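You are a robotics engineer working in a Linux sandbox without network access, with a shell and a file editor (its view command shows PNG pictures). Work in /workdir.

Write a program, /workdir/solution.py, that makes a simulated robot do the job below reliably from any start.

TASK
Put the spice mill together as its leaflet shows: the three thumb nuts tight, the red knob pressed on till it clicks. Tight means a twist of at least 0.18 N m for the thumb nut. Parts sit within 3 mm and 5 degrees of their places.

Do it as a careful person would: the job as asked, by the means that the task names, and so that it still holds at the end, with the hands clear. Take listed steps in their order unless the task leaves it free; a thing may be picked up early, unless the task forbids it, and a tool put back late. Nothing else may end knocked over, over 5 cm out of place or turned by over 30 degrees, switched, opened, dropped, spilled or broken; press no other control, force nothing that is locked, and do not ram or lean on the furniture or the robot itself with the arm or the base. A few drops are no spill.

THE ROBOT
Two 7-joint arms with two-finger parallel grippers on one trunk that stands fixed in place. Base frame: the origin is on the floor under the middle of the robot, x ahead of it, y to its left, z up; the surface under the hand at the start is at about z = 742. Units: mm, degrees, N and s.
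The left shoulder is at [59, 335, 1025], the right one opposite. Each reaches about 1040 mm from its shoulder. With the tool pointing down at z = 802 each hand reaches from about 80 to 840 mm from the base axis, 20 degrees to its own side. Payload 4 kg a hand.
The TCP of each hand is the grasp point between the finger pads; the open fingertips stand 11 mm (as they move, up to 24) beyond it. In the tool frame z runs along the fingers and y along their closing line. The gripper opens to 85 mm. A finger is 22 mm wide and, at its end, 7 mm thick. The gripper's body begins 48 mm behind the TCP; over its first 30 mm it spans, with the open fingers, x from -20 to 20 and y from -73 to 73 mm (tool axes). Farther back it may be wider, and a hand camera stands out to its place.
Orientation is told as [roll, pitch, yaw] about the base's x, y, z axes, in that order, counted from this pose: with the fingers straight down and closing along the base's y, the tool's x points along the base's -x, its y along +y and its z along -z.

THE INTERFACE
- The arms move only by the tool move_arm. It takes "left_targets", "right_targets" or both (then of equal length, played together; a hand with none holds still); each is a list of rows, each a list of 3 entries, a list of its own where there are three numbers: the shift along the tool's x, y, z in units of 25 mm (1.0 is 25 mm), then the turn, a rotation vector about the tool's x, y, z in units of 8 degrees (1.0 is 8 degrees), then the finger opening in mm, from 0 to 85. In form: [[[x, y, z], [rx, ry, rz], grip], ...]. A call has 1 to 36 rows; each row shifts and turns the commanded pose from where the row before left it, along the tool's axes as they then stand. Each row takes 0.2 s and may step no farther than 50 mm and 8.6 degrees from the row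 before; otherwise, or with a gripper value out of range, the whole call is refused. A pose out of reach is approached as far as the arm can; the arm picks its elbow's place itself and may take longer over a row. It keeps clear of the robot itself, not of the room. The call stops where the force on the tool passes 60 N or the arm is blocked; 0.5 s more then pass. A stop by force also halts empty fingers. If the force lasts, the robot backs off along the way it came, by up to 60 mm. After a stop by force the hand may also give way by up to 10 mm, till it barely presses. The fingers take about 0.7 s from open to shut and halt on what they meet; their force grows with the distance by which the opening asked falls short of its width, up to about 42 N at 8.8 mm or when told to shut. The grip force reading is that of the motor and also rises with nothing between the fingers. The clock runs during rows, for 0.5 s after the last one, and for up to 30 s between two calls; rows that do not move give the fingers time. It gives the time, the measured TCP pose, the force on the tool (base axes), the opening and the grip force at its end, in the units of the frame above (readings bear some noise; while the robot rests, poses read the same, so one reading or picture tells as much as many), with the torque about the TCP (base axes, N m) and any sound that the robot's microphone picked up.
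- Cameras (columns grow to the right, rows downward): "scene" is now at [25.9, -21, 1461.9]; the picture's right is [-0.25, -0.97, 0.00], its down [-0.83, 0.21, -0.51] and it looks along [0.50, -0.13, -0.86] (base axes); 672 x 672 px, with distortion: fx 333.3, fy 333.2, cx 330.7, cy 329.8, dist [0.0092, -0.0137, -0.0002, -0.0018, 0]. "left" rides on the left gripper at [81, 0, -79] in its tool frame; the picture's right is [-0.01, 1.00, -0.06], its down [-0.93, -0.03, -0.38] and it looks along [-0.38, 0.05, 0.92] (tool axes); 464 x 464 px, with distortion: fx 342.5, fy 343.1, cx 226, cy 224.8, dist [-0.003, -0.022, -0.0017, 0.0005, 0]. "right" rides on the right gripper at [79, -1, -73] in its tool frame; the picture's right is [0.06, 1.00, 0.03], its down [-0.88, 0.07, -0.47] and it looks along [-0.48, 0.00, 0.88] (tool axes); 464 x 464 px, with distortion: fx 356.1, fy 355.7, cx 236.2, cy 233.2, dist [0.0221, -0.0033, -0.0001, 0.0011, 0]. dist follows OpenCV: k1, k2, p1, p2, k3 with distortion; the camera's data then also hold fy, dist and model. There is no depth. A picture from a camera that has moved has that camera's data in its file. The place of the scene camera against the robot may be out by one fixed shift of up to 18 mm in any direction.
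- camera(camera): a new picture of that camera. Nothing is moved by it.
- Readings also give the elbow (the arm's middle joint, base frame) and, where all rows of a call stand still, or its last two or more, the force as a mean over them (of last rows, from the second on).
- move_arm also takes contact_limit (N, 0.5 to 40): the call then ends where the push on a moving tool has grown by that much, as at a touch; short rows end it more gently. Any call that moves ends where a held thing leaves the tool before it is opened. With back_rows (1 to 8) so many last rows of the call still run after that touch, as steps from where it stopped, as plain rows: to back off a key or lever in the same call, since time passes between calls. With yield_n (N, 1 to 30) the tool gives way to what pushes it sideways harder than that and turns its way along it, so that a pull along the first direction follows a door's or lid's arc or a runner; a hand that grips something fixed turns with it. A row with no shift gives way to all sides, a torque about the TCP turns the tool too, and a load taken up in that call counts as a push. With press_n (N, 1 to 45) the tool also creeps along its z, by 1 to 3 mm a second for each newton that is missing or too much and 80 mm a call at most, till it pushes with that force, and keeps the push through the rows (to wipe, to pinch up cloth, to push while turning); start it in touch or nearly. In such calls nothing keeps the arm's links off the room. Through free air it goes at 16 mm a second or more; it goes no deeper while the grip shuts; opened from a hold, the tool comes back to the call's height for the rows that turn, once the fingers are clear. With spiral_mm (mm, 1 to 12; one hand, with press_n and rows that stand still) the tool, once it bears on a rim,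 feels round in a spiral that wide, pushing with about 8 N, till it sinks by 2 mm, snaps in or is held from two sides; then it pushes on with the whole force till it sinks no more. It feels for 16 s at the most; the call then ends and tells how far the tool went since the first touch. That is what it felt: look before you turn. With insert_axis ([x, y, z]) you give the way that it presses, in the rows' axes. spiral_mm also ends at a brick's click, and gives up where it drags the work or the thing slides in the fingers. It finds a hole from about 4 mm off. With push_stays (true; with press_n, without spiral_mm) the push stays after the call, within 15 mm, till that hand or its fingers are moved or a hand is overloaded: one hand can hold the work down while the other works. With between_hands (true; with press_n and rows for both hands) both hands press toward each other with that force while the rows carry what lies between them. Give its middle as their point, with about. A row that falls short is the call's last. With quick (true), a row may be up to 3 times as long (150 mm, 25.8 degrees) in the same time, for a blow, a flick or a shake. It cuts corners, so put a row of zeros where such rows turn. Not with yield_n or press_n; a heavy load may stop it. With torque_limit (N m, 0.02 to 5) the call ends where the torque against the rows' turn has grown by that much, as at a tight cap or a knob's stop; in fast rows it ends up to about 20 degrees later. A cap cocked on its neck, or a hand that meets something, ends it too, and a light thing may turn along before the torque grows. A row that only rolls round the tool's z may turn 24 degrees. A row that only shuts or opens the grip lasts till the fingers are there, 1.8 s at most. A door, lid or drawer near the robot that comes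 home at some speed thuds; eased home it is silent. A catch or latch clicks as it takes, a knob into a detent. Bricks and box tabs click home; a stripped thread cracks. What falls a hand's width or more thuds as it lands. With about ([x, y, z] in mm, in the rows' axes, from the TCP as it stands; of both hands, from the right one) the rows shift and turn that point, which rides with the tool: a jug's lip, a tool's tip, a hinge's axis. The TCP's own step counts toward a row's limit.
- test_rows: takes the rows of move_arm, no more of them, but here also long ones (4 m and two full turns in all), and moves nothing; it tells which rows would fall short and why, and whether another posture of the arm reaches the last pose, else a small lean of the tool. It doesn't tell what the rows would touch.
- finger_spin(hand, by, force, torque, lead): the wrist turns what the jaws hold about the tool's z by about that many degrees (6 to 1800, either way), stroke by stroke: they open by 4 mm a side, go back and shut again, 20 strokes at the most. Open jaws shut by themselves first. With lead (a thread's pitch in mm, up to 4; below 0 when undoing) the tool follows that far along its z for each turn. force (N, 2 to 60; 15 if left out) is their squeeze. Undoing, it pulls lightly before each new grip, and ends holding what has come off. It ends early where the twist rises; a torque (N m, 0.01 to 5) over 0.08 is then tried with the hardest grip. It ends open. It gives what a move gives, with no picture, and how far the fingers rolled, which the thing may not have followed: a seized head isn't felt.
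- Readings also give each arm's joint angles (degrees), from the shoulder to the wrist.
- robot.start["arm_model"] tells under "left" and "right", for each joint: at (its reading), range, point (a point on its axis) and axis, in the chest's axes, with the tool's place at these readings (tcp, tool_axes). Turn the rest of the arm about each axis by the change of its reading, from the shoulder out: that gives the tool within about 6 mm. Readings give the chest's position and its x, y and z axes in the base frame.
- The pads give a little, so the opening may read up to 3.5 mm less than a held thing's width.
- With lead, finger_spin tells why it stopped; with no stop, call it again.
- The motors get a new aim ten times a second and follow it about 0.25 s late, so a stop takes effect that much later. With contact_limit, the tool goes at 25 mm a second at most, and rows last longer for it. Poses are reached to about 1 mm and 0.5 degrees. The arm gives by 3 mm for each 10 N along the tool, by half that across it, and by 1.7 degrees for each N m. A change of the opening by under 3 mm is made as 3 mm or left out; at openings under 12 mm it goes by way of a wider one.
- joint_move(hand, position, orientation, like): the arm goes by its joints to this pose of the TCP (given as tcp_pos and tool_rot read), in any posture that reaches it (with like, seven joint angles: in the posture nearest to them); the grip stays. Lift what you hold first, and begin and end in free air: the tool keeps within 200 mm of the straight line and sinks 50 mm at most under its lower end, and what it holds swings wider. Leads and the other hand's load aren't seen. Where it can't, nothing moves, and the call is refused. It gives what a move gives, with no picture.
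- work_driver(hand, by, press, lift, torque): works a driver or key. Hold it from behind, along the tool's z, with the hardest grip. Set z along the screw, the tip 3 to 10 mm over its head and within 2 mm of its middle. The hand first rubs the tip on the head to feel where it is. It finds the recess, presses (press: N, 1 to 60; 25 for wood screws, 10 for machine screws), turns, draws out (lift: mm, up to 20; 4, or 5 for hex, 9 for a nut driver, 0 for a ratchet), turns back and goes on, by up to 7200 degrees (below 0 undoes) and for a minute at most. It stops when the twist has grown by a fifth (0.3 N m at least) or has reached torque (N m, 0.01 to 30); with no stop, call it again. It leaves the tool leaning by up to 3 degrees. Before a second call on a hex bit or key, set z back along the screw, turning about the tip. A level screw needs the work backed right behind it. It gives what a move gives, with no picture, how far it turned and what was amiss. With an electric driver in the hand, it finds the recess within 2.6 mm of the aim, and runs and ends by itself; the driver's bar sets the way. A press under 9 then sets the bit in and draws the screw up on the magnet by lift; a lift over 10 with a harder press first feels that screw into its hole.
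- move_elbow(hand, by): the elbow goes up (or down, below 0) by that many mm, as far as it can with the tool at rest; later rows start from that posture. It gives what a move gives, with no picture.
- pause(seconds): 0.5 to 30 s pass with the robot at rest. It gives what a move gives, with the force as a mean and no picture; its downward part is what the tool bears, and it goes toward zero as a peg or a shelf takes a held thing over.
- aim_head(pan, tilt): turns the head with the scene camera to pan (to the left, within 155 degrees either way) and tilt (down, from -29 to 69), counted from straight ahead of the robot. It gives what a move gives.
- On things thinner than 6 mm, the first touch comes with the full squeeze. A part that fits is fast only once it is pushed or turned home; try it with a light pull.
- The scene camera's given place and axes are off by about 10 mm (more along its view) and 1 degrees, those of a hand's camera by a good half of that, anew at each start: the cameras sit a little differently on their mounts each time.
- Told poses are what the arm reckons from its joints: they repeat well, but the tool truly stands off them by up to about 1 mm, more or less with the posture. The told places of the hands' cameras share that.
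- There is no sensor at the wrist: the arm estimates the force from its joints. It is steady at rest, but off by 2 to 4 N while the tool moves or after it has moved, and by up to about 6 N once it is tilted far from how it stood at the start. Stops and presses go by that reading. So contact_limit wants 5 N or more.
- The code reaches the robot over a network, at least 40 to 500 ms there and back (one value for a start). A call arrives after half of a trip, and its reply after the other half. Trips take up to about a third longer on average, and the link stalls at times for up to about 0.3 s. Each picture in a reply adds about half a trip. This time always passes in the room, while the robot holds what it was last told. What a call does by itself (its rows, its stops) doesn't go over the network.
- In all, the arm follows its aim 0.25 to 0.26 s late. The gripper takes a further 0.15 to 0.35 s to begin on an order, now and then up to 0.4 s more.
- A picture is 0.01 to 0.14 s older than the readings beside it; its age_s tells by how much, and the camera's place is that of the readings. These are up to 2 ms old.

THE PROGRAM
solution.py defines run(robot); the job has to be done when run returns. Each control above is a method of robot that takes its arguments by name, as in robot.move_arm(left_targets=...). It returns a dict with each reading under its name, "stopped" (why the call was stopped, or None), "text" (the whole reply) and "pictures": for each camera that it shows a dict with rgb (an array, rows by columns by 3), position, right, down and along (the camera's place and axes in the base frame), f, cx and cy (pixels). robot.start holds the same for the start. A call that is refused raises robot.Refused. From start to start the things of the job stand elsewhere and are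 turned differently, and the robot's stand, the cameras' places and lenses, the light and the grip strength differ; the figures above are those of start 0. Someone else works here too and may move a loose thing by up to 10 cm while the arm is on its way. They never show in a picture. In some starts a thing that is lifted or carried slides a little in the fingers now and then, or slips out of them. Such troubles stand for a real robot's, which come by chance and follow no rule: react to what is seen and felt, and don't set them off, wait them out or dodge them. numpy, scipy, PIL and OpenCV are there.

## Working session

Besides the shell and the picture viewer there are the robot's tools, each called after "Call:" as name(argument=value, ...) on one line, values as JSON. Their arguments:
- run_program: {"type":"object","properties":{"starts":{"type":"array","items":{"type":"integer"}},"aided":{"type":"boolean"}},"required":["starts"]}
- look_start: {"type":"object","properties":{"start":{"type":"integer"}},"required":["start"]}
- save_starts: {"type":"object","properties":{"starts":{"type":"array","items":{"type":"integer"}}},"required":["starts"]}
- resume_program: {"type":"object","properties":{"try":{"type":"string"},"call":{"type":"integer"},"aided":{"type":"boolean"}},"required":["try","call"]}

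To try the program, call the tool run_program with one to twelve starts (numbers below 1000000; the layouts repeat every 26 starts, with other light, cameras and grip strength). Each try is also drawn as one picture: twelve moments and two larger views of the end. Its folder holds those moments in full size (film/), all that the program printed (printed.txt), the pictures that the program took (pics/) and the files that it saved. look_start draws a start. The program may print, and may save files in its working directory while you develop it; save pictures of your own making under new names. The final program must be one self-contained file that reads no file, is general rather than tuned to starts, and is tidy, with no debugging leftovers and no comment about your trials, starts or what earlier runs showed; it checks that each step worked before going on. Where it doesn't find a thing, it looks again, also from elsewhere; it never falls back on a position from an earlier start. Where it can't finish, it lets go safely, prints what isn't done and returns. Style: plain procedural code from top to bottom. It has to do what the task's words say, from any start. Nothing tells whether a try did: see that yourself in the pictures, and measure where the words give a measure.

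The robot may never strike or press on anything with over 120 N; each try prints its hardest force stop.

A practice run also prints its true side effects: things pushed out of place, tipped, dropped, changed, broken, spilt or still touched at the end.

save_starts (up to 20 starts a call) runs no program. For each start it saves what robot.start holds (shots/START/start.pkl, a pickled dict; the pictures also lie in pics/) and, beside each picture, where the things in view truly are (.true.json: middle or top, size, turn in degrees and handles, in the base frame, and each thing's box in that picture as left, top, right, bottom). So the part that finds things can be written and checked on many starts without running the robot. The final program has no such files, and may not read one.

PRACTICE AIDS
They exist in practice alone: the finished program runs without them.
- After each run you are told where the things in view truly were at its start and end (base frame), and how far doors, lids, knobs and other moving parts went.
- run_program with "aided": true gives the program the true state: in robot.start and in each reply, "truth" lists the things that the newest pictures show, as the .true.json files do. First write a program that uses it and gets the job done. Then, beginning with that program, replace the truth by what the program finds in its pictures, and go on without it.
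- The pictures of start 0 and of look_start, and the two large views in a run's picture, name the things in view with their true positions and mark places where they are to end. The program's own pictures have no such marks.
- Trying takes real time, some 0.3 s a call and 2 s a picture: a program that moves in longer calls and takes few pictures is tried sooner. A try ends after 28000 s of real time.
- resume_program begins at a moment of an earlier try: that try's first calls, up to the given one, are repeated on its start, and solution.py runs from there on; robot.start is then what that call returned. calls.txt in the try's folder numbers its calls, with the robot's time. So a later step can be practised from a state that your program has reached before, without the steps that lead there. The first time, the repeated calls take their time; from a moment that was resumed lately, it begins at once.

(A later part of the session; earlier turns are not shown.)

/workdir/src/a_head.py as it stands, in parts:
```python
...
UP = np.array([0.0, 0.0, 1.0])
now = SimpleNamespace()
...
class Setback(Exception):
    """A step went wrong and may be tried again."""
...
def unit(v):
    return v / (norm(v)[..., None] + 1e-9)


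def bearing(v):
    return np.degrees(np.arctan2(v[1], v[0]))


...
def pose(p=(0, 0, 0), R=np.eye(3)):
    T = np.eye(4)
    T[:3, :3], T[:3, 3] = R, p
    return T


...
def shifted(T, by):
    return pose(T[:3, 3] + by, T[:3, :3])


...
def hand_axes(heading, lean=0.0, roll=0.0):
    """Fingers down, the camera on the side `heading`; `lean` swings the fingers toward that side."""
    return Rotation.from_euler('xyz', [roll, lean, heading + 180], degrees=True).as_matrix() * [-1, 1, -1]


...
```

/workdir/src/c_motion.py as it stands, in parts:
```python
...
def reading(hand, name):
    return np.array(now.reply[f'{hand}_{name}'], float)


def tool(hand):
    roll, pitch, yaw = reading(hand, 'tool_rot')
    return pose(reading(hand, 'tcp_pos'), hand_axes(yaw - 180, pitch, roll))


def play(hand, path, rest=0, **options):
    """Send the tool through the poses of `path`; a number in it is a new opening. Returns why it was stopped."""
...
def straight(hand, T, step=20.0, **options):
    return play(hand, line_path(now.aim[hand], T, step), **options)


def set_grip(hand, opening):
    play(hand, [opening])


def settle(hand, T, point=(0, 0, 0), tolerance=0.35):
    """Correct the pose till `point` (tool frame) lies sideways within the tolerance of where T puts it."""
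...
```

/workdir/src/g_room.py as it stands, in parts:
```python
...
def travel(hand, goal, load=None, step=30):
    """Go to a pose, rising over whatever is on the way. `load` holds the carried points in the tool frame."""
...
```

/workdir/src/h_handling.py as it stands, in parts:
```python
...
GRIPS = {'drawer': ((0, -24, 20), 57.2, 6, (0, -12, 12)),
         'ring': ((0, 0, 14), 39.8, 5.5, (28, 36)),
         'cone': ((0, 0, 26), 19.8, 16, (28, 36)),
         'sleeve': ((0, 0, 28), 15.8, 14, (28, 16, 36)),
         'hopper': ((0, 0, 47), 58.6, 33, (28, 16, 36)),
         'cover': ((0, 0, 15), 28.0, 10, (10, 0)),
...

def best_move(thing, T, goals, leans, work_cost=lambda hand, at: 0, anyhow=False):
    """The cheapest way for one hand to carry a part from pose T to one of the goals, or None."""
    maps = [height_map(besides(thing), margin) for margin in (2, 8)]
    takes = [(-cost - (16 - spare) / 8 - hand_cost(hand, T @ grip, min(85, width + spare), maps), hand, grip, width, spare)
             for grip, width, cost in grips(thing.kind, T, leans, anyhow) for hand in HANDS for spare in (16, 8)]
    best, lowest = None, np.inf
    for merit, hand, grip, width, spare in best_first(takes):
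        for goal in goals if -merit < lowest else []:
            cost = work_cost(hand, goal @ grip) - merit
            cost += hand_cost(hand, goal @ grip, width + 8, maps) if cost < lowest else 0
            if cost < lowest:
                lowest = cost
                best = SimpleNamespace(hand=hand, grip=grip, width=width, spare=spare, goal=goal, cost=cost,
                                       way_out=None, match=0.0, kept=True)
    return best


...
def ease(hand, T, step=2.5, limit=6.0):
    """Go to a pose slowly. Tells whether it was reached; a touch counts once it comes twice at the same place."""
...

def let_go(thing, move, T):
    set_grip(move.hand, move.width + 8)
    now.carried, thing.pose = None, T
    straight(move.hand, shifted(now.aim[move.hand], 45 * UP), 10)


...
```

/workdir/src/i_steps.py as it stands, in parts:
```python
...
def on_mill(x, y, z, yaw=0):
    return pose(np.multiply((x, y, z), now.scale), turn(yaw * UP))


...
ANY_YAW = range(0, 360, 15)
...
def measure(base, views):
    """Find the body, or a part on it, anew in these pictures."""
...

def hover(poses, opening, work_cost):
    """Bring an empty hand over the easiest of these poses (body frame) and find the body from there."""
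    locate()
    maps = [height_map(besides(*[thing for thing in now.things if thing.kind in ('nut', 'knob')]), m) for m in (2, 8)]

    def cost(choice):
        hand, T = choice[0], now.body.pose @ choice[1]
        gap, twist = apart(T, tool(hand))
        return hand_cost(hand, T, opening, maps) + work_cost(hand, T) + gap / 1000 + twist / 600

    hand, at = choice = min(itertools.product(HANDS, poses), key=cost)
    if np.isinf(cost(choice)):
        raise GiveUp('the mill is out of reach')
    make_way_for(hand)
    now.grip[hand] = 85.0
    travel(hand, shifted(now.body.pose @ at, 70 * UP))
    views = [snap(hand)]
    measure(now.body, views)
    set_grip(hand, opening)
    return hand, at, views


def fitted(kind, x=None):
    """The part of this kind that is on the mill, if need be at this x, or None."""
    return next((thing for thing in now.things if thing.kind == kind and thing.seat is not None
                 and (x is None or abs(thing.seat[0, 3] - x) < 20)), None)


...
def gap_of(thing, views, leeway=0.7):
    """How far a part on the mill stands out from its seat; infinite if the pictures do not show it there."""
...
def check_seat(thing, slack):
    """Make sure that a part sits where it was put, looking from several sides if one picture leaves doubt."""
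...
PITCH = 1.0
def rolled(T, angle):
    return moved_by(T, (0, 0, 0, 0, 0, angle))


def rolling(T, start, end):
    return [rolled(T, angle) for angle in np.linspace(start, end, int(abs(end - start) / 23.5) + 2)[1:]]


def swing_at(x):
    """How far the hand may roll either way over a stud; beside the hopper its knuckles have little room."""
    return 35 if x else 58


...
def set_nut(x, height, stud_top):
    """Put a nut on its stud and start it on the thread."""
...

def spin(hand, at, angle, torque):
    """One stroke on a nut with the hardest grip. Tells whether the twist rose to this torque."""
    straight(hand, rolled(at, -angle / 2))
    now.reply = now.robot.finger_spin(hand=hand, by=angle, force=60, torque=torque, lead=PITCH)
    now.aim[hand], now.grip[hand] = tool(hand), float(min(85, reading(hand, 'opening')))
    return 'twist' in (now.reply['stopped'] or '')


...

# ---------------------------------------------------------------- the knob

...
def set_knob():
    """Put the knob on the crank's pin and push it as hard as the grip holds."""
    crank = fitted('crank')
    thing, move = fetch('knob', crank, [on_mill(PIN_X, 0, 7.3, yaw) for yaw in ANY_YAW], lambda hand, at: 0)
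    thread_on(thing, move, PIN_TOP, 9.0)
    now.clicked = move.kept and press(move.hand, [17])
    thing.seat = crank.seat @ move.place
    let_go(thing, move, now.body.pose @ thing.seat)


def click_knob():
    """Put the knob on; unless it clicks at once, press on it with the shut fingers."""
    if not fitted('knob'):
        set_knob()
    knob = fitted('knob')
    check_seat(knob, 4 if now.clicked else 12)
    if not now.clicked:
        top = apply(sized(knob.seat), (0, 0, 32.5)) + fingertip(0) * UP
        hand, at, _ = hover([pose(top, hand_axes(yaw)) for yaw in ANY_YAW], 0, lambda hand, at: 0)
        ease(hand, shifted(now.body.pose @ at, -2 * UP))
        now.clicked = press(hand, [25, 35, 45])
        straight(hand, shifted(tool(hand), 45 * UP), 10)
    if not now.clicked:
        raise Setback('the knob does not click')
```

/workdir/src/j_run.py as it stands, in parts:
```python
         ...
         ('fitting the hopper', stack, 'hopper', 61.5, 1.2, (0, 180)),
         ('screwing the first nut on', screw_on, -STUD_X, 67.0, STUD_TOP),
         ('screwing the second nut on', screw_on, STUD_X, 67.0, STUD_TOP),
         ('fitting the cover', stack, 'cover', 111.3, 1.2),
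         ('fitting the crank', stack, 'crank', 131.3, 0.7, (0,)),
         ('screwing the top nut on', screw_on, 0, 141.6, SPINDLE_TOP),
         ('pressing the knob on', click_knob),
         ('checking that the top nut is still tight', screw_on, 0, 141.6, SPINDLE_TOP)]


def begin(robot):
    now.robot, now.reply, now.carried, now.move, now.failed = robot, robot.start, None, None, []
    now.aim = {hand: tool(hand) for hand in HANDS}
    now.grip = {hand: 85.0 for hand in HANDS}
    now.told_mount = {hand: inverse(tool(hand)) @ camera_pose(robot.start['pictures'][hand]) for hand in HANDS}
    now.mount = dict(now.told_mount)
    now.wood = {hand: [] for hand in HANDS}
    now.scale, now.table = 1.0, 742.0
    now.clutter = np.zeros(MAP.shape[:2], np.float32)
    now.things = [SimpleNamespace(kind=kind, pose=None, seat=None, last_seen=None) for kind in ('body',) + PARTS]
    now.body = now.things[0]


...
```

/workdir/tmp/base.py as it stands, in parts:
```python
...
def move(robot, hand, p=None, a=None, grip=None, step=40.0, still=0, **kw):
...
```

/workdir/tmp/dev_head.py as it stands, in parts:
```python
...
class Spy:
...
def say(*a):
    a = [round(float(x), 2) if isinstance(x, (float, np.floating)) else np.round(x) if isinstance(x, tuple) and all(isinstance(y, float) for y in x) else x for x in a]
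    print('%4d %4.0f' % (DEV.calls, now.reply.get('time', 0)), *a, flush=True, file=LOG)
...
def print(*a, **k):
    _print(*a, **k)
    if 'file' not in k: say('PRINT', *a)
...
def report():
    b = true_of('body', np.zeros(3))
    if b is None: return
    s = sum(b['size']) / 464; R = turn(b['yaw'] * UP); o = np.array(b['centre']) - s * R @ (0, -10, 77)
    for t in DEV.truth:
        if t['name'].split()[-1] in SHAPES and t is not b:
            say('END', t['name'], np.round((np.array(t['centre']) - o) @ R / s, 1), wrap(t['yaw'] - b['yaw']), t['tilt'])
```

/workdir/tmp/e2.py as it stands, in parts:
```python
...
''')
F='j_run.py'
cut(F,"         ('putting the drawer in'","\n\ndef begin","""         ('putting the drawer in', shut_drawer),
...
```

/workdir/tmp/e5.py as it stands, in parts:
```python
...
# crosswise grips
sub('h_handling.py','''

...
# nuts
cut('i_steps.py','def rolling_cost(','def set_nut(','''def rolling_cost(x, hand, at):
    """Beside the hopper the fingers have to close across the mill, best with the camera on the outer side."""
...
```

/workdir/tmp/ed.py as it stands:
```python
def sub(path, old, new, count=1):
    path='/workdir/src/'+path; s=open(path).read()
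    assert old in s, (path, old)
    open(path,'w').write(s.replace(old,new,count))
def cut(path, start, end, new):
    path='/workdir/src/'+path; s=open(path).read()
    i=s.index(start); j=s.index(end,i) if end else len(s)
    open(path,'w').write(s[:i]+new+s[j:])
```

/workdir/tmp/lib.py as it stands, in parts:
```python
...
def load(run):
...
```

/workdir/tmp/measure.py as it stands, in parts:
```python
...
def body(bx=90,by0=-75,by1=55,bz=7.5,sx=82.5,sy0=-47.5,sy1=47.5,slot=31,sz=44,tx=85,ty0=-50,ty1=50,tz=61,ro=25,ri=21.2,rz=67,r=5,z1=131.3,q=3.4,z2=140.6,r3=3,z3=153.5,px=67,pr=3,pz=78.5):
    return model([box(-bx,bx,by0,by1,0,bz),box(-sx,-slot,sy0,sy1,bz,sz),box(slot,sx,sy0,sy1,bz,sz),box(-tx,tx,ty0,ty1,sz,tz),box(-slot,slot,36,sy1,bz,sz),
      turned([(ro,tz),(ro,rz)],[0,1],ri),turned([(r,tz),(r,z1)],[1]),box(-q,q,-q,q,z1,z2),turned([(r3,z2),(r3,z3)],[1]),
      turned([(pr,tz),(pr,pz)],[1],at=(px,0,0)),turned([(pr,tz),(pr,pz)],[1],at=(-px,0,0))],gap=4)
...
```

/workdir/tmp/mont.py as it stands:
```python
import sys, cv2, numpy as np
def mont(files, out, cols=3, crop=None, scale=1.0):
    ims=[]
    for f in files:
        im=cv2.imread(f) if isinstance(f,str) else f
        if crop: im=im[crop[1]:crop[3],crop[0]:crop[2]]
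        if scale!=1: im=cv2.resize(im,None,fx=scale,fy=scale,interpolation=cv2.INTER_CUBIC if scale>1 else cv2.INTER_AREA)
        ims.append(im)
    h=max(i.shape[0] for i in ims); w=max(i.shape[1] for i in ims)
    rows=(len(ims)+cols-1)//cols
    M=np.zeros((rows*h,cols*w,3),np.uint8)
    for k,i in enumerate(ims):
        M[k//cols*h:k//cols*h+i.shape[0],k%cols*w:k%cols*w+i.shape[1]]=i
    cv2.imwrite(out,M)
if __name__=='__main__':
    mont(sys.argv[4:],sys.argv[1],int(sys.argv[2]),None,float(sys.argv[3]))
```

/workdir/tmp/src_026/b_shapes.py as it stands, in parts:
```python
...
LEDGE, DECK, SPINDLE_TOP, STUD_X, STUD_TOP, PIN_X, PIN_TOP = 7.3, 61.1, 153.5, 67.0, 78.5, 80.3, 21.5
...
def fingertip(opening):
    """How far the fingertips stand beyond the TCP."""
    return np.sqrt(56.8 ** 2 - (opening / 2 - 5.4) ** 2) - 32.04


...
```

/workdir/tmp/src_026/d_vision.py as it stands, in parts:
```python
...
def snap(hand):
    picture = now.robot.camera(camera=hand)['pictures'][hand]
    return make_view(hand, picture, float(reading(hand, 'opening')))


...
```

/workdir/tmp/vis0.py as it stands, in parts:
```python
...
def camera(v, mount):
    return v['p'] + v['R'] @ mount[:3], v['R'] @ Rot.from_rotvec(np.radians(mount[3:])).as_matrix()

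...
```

```bash
cd /workdir && show() { awk -v a=$2 -v b=$3 '$1>=a && $1<=b' $1/log.txt | grep -v "measure_hold" | sed "s/'insert_axis': \[[^]]*\]//" | cut -c1-170; awk -v a=$2 -v b=$3 '$1>=a && $1<=b' $1/joints.txt | sed 's/\[[-0-9 ]*\] off \[[-0-9 ]*\]//' | cut -c1-150; echo; }; show runs/028_start4 395 404; show runs/028_start6 337 348;  show runs/028_start7 473 482; show runs/028_start1 509 517
```

```text
 399 1026    > move_arm {'contact_limit': 6.0} stopped in row 17 (left hand): touch [0.1, -0.9, -1.4]
 400 1029    > move_arm {'contact_limit': 6.0} stopped in row 7 (left hand): touch [-0.1, -0.6, -1.1]
 400 1032    left 8.58
 401 1032    > move_arm {'press_n': 8, 'spiral_mm': 3, } the left tool went since the first touch: [-2.5, 1.9, -0.3] | stopped in row 3 (left hand): it sank and bears aga
 402 1038    > move_arm {'contact_limit': 6.0} stopped in row 8 (left hand): touch [0.0, 0.5, 0.6]
 403 1042    left -1.22
395 move_arm l [477 -83 931] [ 0 10 94]  592 open 26.0 29.9 F [0.6, -0.7, 0.1] cover [-0.5  0.1 27. ] tilt 0 yaw 173.0
396 move_arm l [477 -83 931] [ 0 10 94]  592 open 26.0 29.7 F [0.7, -0.7, 0.3] cover [-0.6  0.1 27.4] tilt 0 yaw 173.0
397 move_arm l [477 -84 930] [ 0 10 93]  589 open 26.0 30.2 F [0.7, 0.0, -0.7] cover [-0.5  0.1 27.1] tilt 0 yaw 173.0
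398 move_arm l [477 -83 930] [ 0 10 94]  590 open 26.0 30.3 F [0.7, -1.1, -0.5] cover [-0.  -0.  27.3] tilt 1 yaw 173.0
399 move_arm l [477 -84 898] [ 0 10 94]  581 open 25.6 30.0 F [0.1, -0.9, -1.4] cover [-1.4  0.5 26.2] tilt 8 yaw 171.0
400 move_arm l [477 -84 897] [ 0 10 94]  581 open 25.6 29.9 F [-0.1, -0.6, -1.1] cover [-1.4 -0.4 26.4] tilt 8 yaw 171.0
401 move_arm l [475 -82 897] [-1 11 93]  571 open 25.6 29.8 F [-1.1, 1.5, -0.9] cover [-1.  -0.1 26.5] tilt 2 yaw 170.0
402 move_arm l [475 -82 893] [ 0 10 93]  574 open 25.6 29.9 F [0.0, 0.5, 0.6] cover [-1.1 -0.5 26.1] tilt 2 yaw 170.0
403 move_arm l [475 -82 888] [ 0  9 94]  578 open 25.6 29.3 F [-1.9, 1.2, 0.4] cover [-0.5  0.1 26.8] tilt 1 yaw 170.0
404 move_arm l [475 -83 889] [ 0 10 94]  578 open 34.8 0.0 F [-0.2, -0.8, -1.4] cover [-2.3  0.4 28. ] tilt 0 yaw 169.0

 339  849    hold nut 0.72 0.75 0.75 [-0.05  0.8  -1.06] 0.38
 339  849   fit 123 measure body 0.57 [ 0.09 -0.06  0.17] [-0.   -0.    0.04] true [ 0.7 -0.5  0.9] tilt 0
 339  849   fit 124 measure body 0.44 [ 0.26  0.69 -0.23] [-0.   -0.    0.06] true [0.5 0.4 1.3] tilt 0
 339  849   fit 125 measure body 0.57 [ 0.04 -0.09  0.27] [-0.   -0.    0.02] true [ 0.6 -0.4  0.7] tilt 0
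 341  851    > move_arm {'contact_limit': 6.0} stopped in row 6 (right hand): touch [-0.3, 0.8, 0.0]
 342  852    > move_arm {'contact_limit': 6.0} stopped in row 7 (right hand): touch [-1.0, -1.2, 1.9]
 343  855    > move_arm {'contact_limit': 6.0} stopped in row 6 (right hand): touch [-1.1, -1.2, 2.2]
 343  856    left 9.45
 344  856    > move_arm {'press_n': 8, 'spiral_mm': 3, } the right tool went since the first touch: [-2.7, -1.8, -0.7] | stopped in row 3 (right hand): it sank and bears 
 345  864    > move_arm {'contact_limit': 6.0} stopped in row 6 (right hand): touch [-2.9, -1.4, 1.1]
 345  866    left 8.55
 346  866    > move_arm {'press_n': 8, 'spiral_mm': 3, } the right tool went since the first touch: [-1.7, -0.4, -2.0] [-0.6, 0.3, 8.1]
 347  883    > move_arm {'contact_limit': 6.0} stopped in row 5 (right hand): touch [1.7, 1.6, 1.6]
 347  884    left 6.65
337 move_arm r [ 640 -204  882] [ 0  0 93]  619 open 25.6 23.7 F [-0.5, -0.2, 1.7] nut [-0.1 -0.3 22.8] tilt 0 yaw -73.0
338 move_arm r [ 640 -204  852] [ 0  0 93]  612 open 25.6 24.3 F [-0.1, 0.9, 0.1] nut [-0.   0.1 22.8] tilt 0 yaw -73.0
340 move_arm r [ 640 -202  845] [ 0  0 93]  611 open 25.6 23.9 F [0.1, 2.0, -0.5] nut [-0.4  0.1 23. ] tilt 0 yaw -73.0
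341 move_arm r [ 640 -203  843] [ 0  0 93]  611 open 25.6 23.6 F [-0.3, 0.8, 0.0] nut [-0.3 -0.9 22.7] tilt 0 yaw -73.0
342 move_arm r [ 640 -204  840] [ 0  0 93]  610 open 25.6 24.0 F [-1.0, -1.2, 1.9] nut [ 0.3 -1.  22.9] tilt 0 yaw -73.0
343 move_arm r [ 640 -204  840] [ 0  0 93]  610 open 25.6 23.6 F [-1.1, -1.2, 2.2] nut [ 0.3 -1.  22.9] tilt 0 yaw -73.0
344 move_arm r [ 638 -205  839] [ 0 -1 93]  602 open 25.6 23.9 F [-5.7, -3.0, 1.6] nut [-0.  -0.3 22.1] tilt 0 yaw -73.0
345 move_arm r [ 638 -205  839] [ 0  0 93]  604 open 25.6 23.6 F [-2.9, -1.4, 1.1] nut [ 0.  -0.3 22. ] tilt 0 yaw -73.0
346 move_arm r [ 636 -206  837] [ 0  0 94]  601 open 25.6 24.4 F [-0.6, 0.3, 8.1] nut [ 0.5 -0.9 20.1] tilt 0 yaw -73.0
347 move_arm r [ 636 -206  837] [ 0  0 94]  601 open 25.6 23.7 F [1.7, 1.6, 1.6] nut [ 0.5 -1.  20.1] tilt 0 yaw -72.0
348 move_arm r [ 636 -206  837] [ 0  0 93]  604 open 25.6 23.8 F [2.5, 1.5, 4.3] nut [ 0.4 -0.9 20.1] tilt 0 yaw -73.0

 474 1135    hold nut 0.72 0.7 0.69 [-0.18 -0.98 -0.93] 2.28
 474 1135   fit 177 measure body 0.67 [-0.21  0.15 -0.11] [-0.   -0.    0.02] true [ 1.  -0.6  0.6] tilt 0
 474 1135   fit 178 measure body 0.67 [-0.21  0.15 -0.18] [-0.   -0.    0.03] true [ 1.  -0.6  0.7] tilt 0
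 474 1135   fit 179 measure body 0.67 [-0.01  0.   -0.09] [-0. -0.  0.] true [ 1.  -0.6  0.7] tilt 0
 478 1138    > move_arm {'contact_limit': 6.0} stopped in row 7 (right hand): touch [-0.1, 0.3, 2.0]
 479 1140    > move_arm {'contact_limit': 6.0} stopped in row 6 (right hand): touch [0.2, 0.0, 2.0]
 479 1142    left 10.76
 480 1142    > move_arm {'press_n': 8, 'spiral_mm': 3, } the right tool went since the first touch: [-0.2, -0.4, -0.3] | stopped in row 3 (right hand): it sank and bears 
 481 1149    > move_arm {'contact_limit': 6.0} stopped in row 6 (right hand): touch [0.7, 1.6, -0.1]
 481 1151    left 6.26
473 move_arm r [589  56 919] [   0    0 -103]  690 open 24.8 32.4 F [1.2, 1.2, 1.8] nut [-0.1  0.3 20.6] tilt 0 yaw -82.0
475 move_arm r [589  56 911] [   0    0 -103]  684 open 24.8 32.8 F [0.9, 2.4, 1.4] nut [ 0.8 -0.2 20.6] tilt 1 yaw -82.0
476 move_arm r [589  56 911] [   0    0 -103]  688 open 24.8 33.1 F [1.4, 3.2, 2.1] nut [ 0.8 -0.3 20.6] tilt 0 yaw -82.0
477 move_arm r [589  56 911] [   0    0 -103]  688 open 24.8 32.9 F [1.4, 3.1, 2.3] nut [ 0.8 -0.2 19.7] tilt 0 yaw -82.0
478 move_arm r [589  56 907] [   0    0 -103]  686 open 24.8 33.0 F [-0.1, 0.3, 2.0] nut [ 0.4 -0.2 19.7] tilt 0 yaw -83.0
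479 move_arm r [589  56 907] [   0    0 -103]  685 open 24.8 32.9 F [0.2, 0.0, 2.0] nut [ 0.4 -0.2 19.7] tilt 1 yaw -83.0
480 move_arm r [589  55 902] [   1    1 -103]  676 open 24.5 33.2 F [0.3, 2.0, 2.3] nut [ 0.5  0.6 19.3] tilt 0 yaw -86.0
481 move_arm r [589  56 902] [   0    0 -103]  683 open 24.5 32.6 F [0.7, 1.6, -0.1] nut [ 0.4  0.6 19.2] tilt 0 yaw -87.0
482 move_arm r [589  56 902] [   0    0 -103]  683 open 24.5 32.5 F [1.4, 3.9, 1.1] nut [ 0.5  0.7 19.2] tilt 0 yaw -87.0

 509 1230    hold nut 0.65 0.65 0.66 [ 0.11 -0.29  0.39] 0.09
 509 1230   fit 200 measure body 0.60 [-0.29 -0.39  0.09] [-0.    0.   -0.06] true [-0.3 -0.4  1.4] tilt 0
 509 1230   fit 201 measure body 0.60 [-0.28 -0.39  0.14] [-0.    0.   -0.06] true [-0.3 -0.4  1.4] tilt 0
 509 1230   fit 202 measure body 0.60 [-0.03 -0.03  0.05] [-0.   -0.    0.01] true [-0.2 -0.4  1.4] tilt 0
 514 1234    > move_arm {'contact_limit': 6.0} stopped in row 8 (left hand): touch [-0.5, 0.6, 1.6]
 515 1236    > move_arm {'contact_limit': 6.0} stopped in row 5 (left hand): touch [-0.1, 0.7, 1.6]
 515 1238    left 10.49
 516 1238    > move_arm {'press_n': 8, 'spiral_mm': 3, } the left tool went since the first touch: [-0.6, 0.6, -5.5] | stopped in row 3 (left hand): it sank and bears aga
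 517 1241    > move_arm {'contact_limit': 6.0} stopped in row 4 (left hand): touch [0.2, 0.7, 2.3]
 517 1243    left 4.49
510 move_arm l [585 102 910] [  0   0 110]  607 open 24.0 29.0 F [0.5, 0.5, 1.5] nut [ 1.   0.3 20.3] tilt 0 yaw -40.0
511 move_arm l [585 102 910] [  0   0 109]  607 open 24.0 28.7 F [0.6, 0.8, 1.3] nut [ 1.9  0.8 20.5] tilt 0 yaw -41.0
512 move_arm l [585 102 910] [  0   0 109]  607 open 24.0 28.6 F [0.6, 0.8, 1.2] nut [ 1.9  0.7 20.3] tilt 0 yaw -41.0
513 move_arm l [586 102 911] [  0   0 110]  611 open 24.0 29.1 F [0.1, 0.4, 1.1] nut [ 1.3  0.4 20.2] tilt 0 yaw -40.0
514 move_arm l [586 103 907] [  0  -1 109]  610 open 24.0 29.0 F [-0.5, 0.6, 1.6] nut [ 1.1  0.3 20.8] tilt 0 yaw -40.0
515 move_arm l [586 103 907] [  0  -1 109]  609 open 24.0 28.4 F [-0.1, 0.7, 1.6] nut [ 1.9  0.7 21.1] tilt 0 yaw -40.0
516 move_arm l [585 104 901] [  0   0 109]  604 open 24.0 29.0 F [0.2, 0.8, 2.0] nut [ 1.9 -0.2 20.1] tilt 0 yaw -41.0
517 move_arm l [585 104 901] [  0   0 109]  604 open 24.0 28.5 F [0.2, 0.7, 2.3] nut [ 1.9 -0.2 20.1] tilt 0 yaw -41.0
```

```bash
cd /workdir && ls shots/0 shots/0/pics; python3 -c "
import json,glob
for s in (0,1,5):
    d=json.load(open(glob.glob('shots/%d/pics/*scene*.true.json'%s)[0]))
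    d=d if isinstance(d,list) else d.get('things',d)
    print([ (t['name']) for t in d])
"; python3 tmp/mont.py tmp/m.png 3 0.75 shots/{0,1,5}/pics/*scene.png
```

```text
shots/0:
pics
start.pkl

shots/0/pics:
000_left.json
000_left.png
000_left.true.json
000_right.json
000_right.png
000_right.true.json
000_scene.json
000_scene.png
000_scene.true.json
['spice mill body', 'mill drawer', 'grinding ring', 'grinding cone', 'brass hopper', 'spindle sleeve', 'hopper cover', 'crank', 'thumb nut', 'thumb nut', 'thumb nut', 'crank knob', 'red napkin']
['spice mill body', 'mill drawer', 'grinding ring', 'grinding cone', 'brass hopper', 'spindle sleeve', 'hopper cover', 'crank', 'thumb nut', 'thumb nut', 'thumb nut', 'crank knob']
['spice mill body', 'mill drawer', 'grinding ring', 'grinding cone', 'brass hopper', 'spindle sleeve', 'hopper cover', 'crank', 'thumb nut', 'thumb nut', 'thumb nut', 'crank knob', 'red napkin']
```

View /workdir/tmp/m.png

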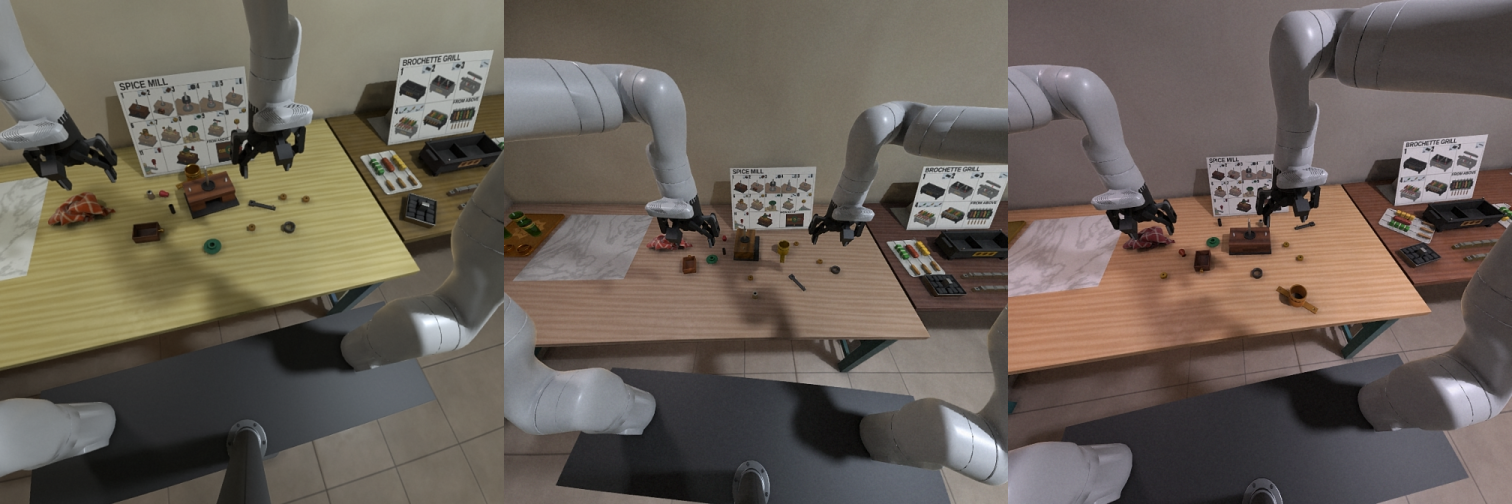

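```bash
cd /workdir && cat > tmp/leaf.py <<'EOF'
from lib import *
out=[]
for run in sorted(glob.glob('/workdir/runs/028_*')+glob.glob('/workdir/runs/027_start[0238]')+['/workdir/runs/027_start11']):
    best=[]
    for f in glob.glob(run+'/pics/*_[lr]*.png'):
        p=json.load(open(f[:-3]+'json')); a=np.array(p['along']); e=np.array(p['position'])
        best.append((a@unit(np.array([930,-30,860])-e),f))
    out.append(max(best)); print(max(best))
mont('/workdir/tmp/m.png',5,0.65,[f for _,f in out]) if False else os.system('python3 /workdir/tmp/mont.py /workdir/tmp/m.png 5 0.65 '+' '.join(f for _,f in out))
EOF
cd tmp && python3 leaf.py | cut -c1-100; ls ../runs/028_start1/film | head -20
```

```text
(np.float64(0.7945125468560149), '/workdir/runs/027_start0/pics/000_right.png')
(np.float64(0.7586036950954175), '/workdir/runs/027_start11/pics/000_right.png')
(np.float64(0.8580363098471765), '/workdir/runs/027_start2/pics/000_right.png')
(np.float64(0.8771119272423924), '/workdir/runs/027_start3/pics/598_left.png')
(np.float64(0.8648626235663135), '/workdir/runs/027_start8/pics/080_left.png')
(np.float64(0.8173042042958882), '/workdir/runs/028_start1/pics/073_right.png')
(np.float64(0.8206749407893227), '/workdir/runs/028_start10/pics/082_left.png')
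(np.float64(0.9248410661419258), '/workdir/runs/028_start12/pics/336_right.png')
(np.float64(0.7792268529068501), '/workdir/runs/028_start4/pics/000_right.png')
(np.float64(0.8569283776383827), '/workdir/runs/028_start5/pics/000_right.png')
(np.float64(0.7944950530166502), '/workdir/runs/028_start6/pics/000_right.png')
(np.float64(0.7875580889467126), '/workdir/runs/028_start7/pics/072_right.png')
(np.float64(0.8314871047272294), '/workdir/runs/028_start9/pics/176_right.png')
00_0s.png
01_46s.png
02_105s.png
03_192s.png
04_302s.png
05_468s.png
06_649s.png
07_858s.png
08_1064s.png
09_1309s.png
10_1633s.png
11_1887s.png
```

View /workdir/tmp/m.png

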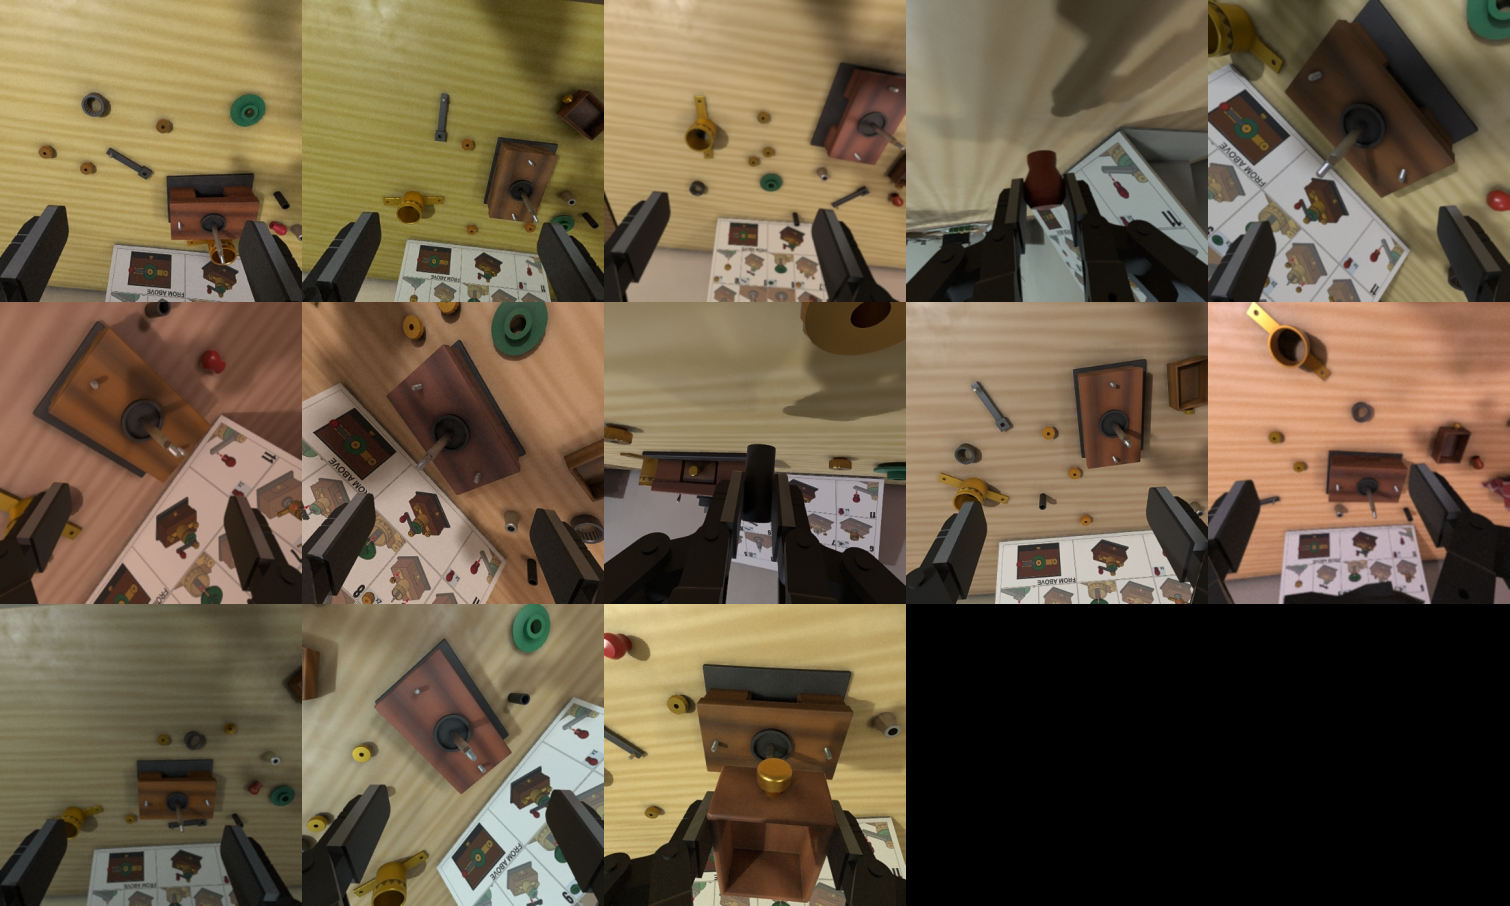

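```bash
cd /workdir/tmp && cat > e6.py <<'EOF'
from ed import *
cut('i_steps.py','def spin(hand','# ---------------------------------------------------------------- the knob','''def over_nut(x):
    """Bring open fingers over a nut on the mill. Returns the hand, its pose about the seated nut and its pictures."""
    width = GRIPS['nut'][1] * now.scale
    seat = fitted('nut', x).seat[:3, 3] + (fingertip(width) + 3.5 * now.scale) * UP
    poses = [pose(seat, hand_axes(yaw)) for yaw in ANY_YAW]
    hand, at, views = hover(poses, width + 10, functools.partial(rolling_cost, x))
    return hand, now.body.pose @ at, views


def screw_on(x, height, stud_top):
    """Put a nut on its stud and turn it in light strokes till the pictures show that it sinks no more."""
    if not fitted('nut', x):
        set_nut(x, height, stud_top)
    nut, swing, width = fitted('nut', x), swing_at(x), GRIPS['nut'][1] * now.scale
    check_seat(nut, 13)
    hand, at, views = over_nut(x)
    gap = gap_of(nut, views)
    straight(hand, rolled(shifted(at, 35 * UP), swing))
    for attempt in range(12):
        straddle(hand, rolled(shifted(at, np.clip(gap - 0.5, 0, 10) * UP), swing))
        here, strokes = now.aim[hand], int(np.clip(gap / PITCH * 180 / swing, 4, 8))
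        stroke = [*rolling(here, 0, -2 * swing), None, width - 2, *rolling(here, -2 * swing, 0), None, width + 8]
        if play(hand, stroke * strokes, rest=3):
            raise Setback('the hand met something while it turned the nut')
        before, seen = gap, gap_of(nut, [snap(hand)], 0.01 if attempt else 0.7)
        gap = seen if np.isfinite(seen) else min(gap, 8) - 1
        if attempt and gap < 3 and before - seen < 0.4 * PITCH * strokes * swing / 180:
            return lift(hand)
    raise Setback('the nut does not go down')


def tighten(x):
    """Turn a nut with the hardest grip till the twist has shown three times that it is tight."""
    hand, at, _ = over_nut(x)
    straddle(hand, at)
    proofs = 0
    for angle, torque in [(2 * swing_at(x), 0.33), (40, 0.25), (40, 0.25)] * 8:
        straight(hand, rolled(at, -angle / 2))
        now.reply = now.robot.finger_spin(hand=hand, by=angle, force=60, torque=torque, lead=PITCH)
        now.aim[hand], now.grip[hand] = tool(hand), float(min(85, reading(hand, 'opening')))
        proofs += 'twist' in (now.reply['stopped'] or '')
        if proofs == 3:
            straight(hand, at)
            return lift(hand)
    raise Setback('the nut does not get tight')


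def square_crank():
    """The top nut drags the crank round by its play on the spindle; fingers shut about its arm turn it back."""
    crank, width = fitted('crank'), 13.2 * now.scale
    point = on_mill(60, 0, 134)[:3, 3] + fingertip(width) * UP
    hand, at, _ = hover([pose(point, hand_axes(yaw)) for yaw in (0, 180)], 32)
    straddle(hand, now.body.pose @ at)
    play(hand, [*np.linspace(32, width - 2, 6)[1:], None, None, None, 32], rest=3)
    lift(hand)
    set_grip(hand, 85)
    measure(crank, [snap(hand)])
    say('   crank', bearing(crank.seat[:3, 0]))
    if abs(bearing(crank.seat[:3, 0])) > 4:
        raise Setback('the crank does not lie along the mill')


''')
sub('i_steps.py','def hover(poses, opening, work_cost):','def hover(poses, opening, work_cost=no_cost):')
sub('i_steps.py',', 0, lambda hand, at: 0)',', 0)')
sub('i_steps.py','for yaw in ANY_YAW], lambda hand, at: 0)','for yaw in ANY_YAW], no_cost)')
sub('h_handling.py','def best_move(thing, T, goals, leans, work_cost=lambda hand, at: 0, anyhow=False):','''def no_cost(hand, at):
    return 0


def best_move(thing, T, goals, leans, work_cost=no_cost, anyhow=False):''')
sub('i_steps.py','''def fitted(kind, x=None):''','''def straddle(hand, T):
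    """Let the open fingers down on both sides of a part on the mill."""
    if not ease(hand, T, 4):
        raise Setback('the fingers met something on the mill')
    settle(hand, T)


def fitted(kind, x=None):''')
sub('h_handling.py','''def let_go(thing, move, T):
    set_grip(move.hand, move.width + 8)
    now.carried, thing.pose = None, T
    straight(move.hand, shifted(now.aim[move.hand], 45 * UP), 10)
''','''def lift(hand):
    straight(hand, shifted(now.aim[hand], 45 * UP), 10)


def let_go(thing, move, T):
    set_grip(move.hand, move.width + 8)
    now.carried, thing.pose = None, T
    lift(move.hand)
''')
sub('i_steps.py',"straight(hand, shifted(tool(hand), 45 * UP), 10)","lift(hand)")
cut('j_run.py',"         ('screwing the first",'def begin','''         ('screwing the first nut on', screw_on, -STUD_X, 67.0, STUD_TOP),
         ('tightening the first nut', tighten, -STUD_X),
         ('screwing the second nut on', screw_on, STUD_X, 67.0, STUD_TOP),
         ('tightening the second nut', tighten, STUD_X),
         ('fitting the cover', stack, 'cover', 111.3, 1.2),
         ('fitting the crank', stack, 'crank', 131.3, 0.7, (0,)),
         ('screwing the top nut on', screw_on, 0, 141.6, SPINDLE_TOP),
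         ('squaring the crank', square_crank),
         ('tightening the top nut', tighten, 0),
         ('pressing the knob on', click_knob),
         ('checking that the top nut is still tight', tighten, 0)]


''')
EOF
python3 e6.py; cat > full.py <<'EOF'

_run = run
def run(robot):
    _run(Spy(robot))
    now.robot.camera(camera='scene'); report()
    try:
        now.grip['right'] = 85.0
        travel('right', pose((600, -60, now.table + 330), hand_axes(180, -40)), step=40)
        cv2.imwrite('leaflet.png', now.robot.camera(camera='right')['pictures']['right']['rgb'][::-1, ::-1, ::-1])
    except Exception as e: say('leaflet', e)
EOF
cd .. && sh tmp/mk.sh full
```

```text
ok
```

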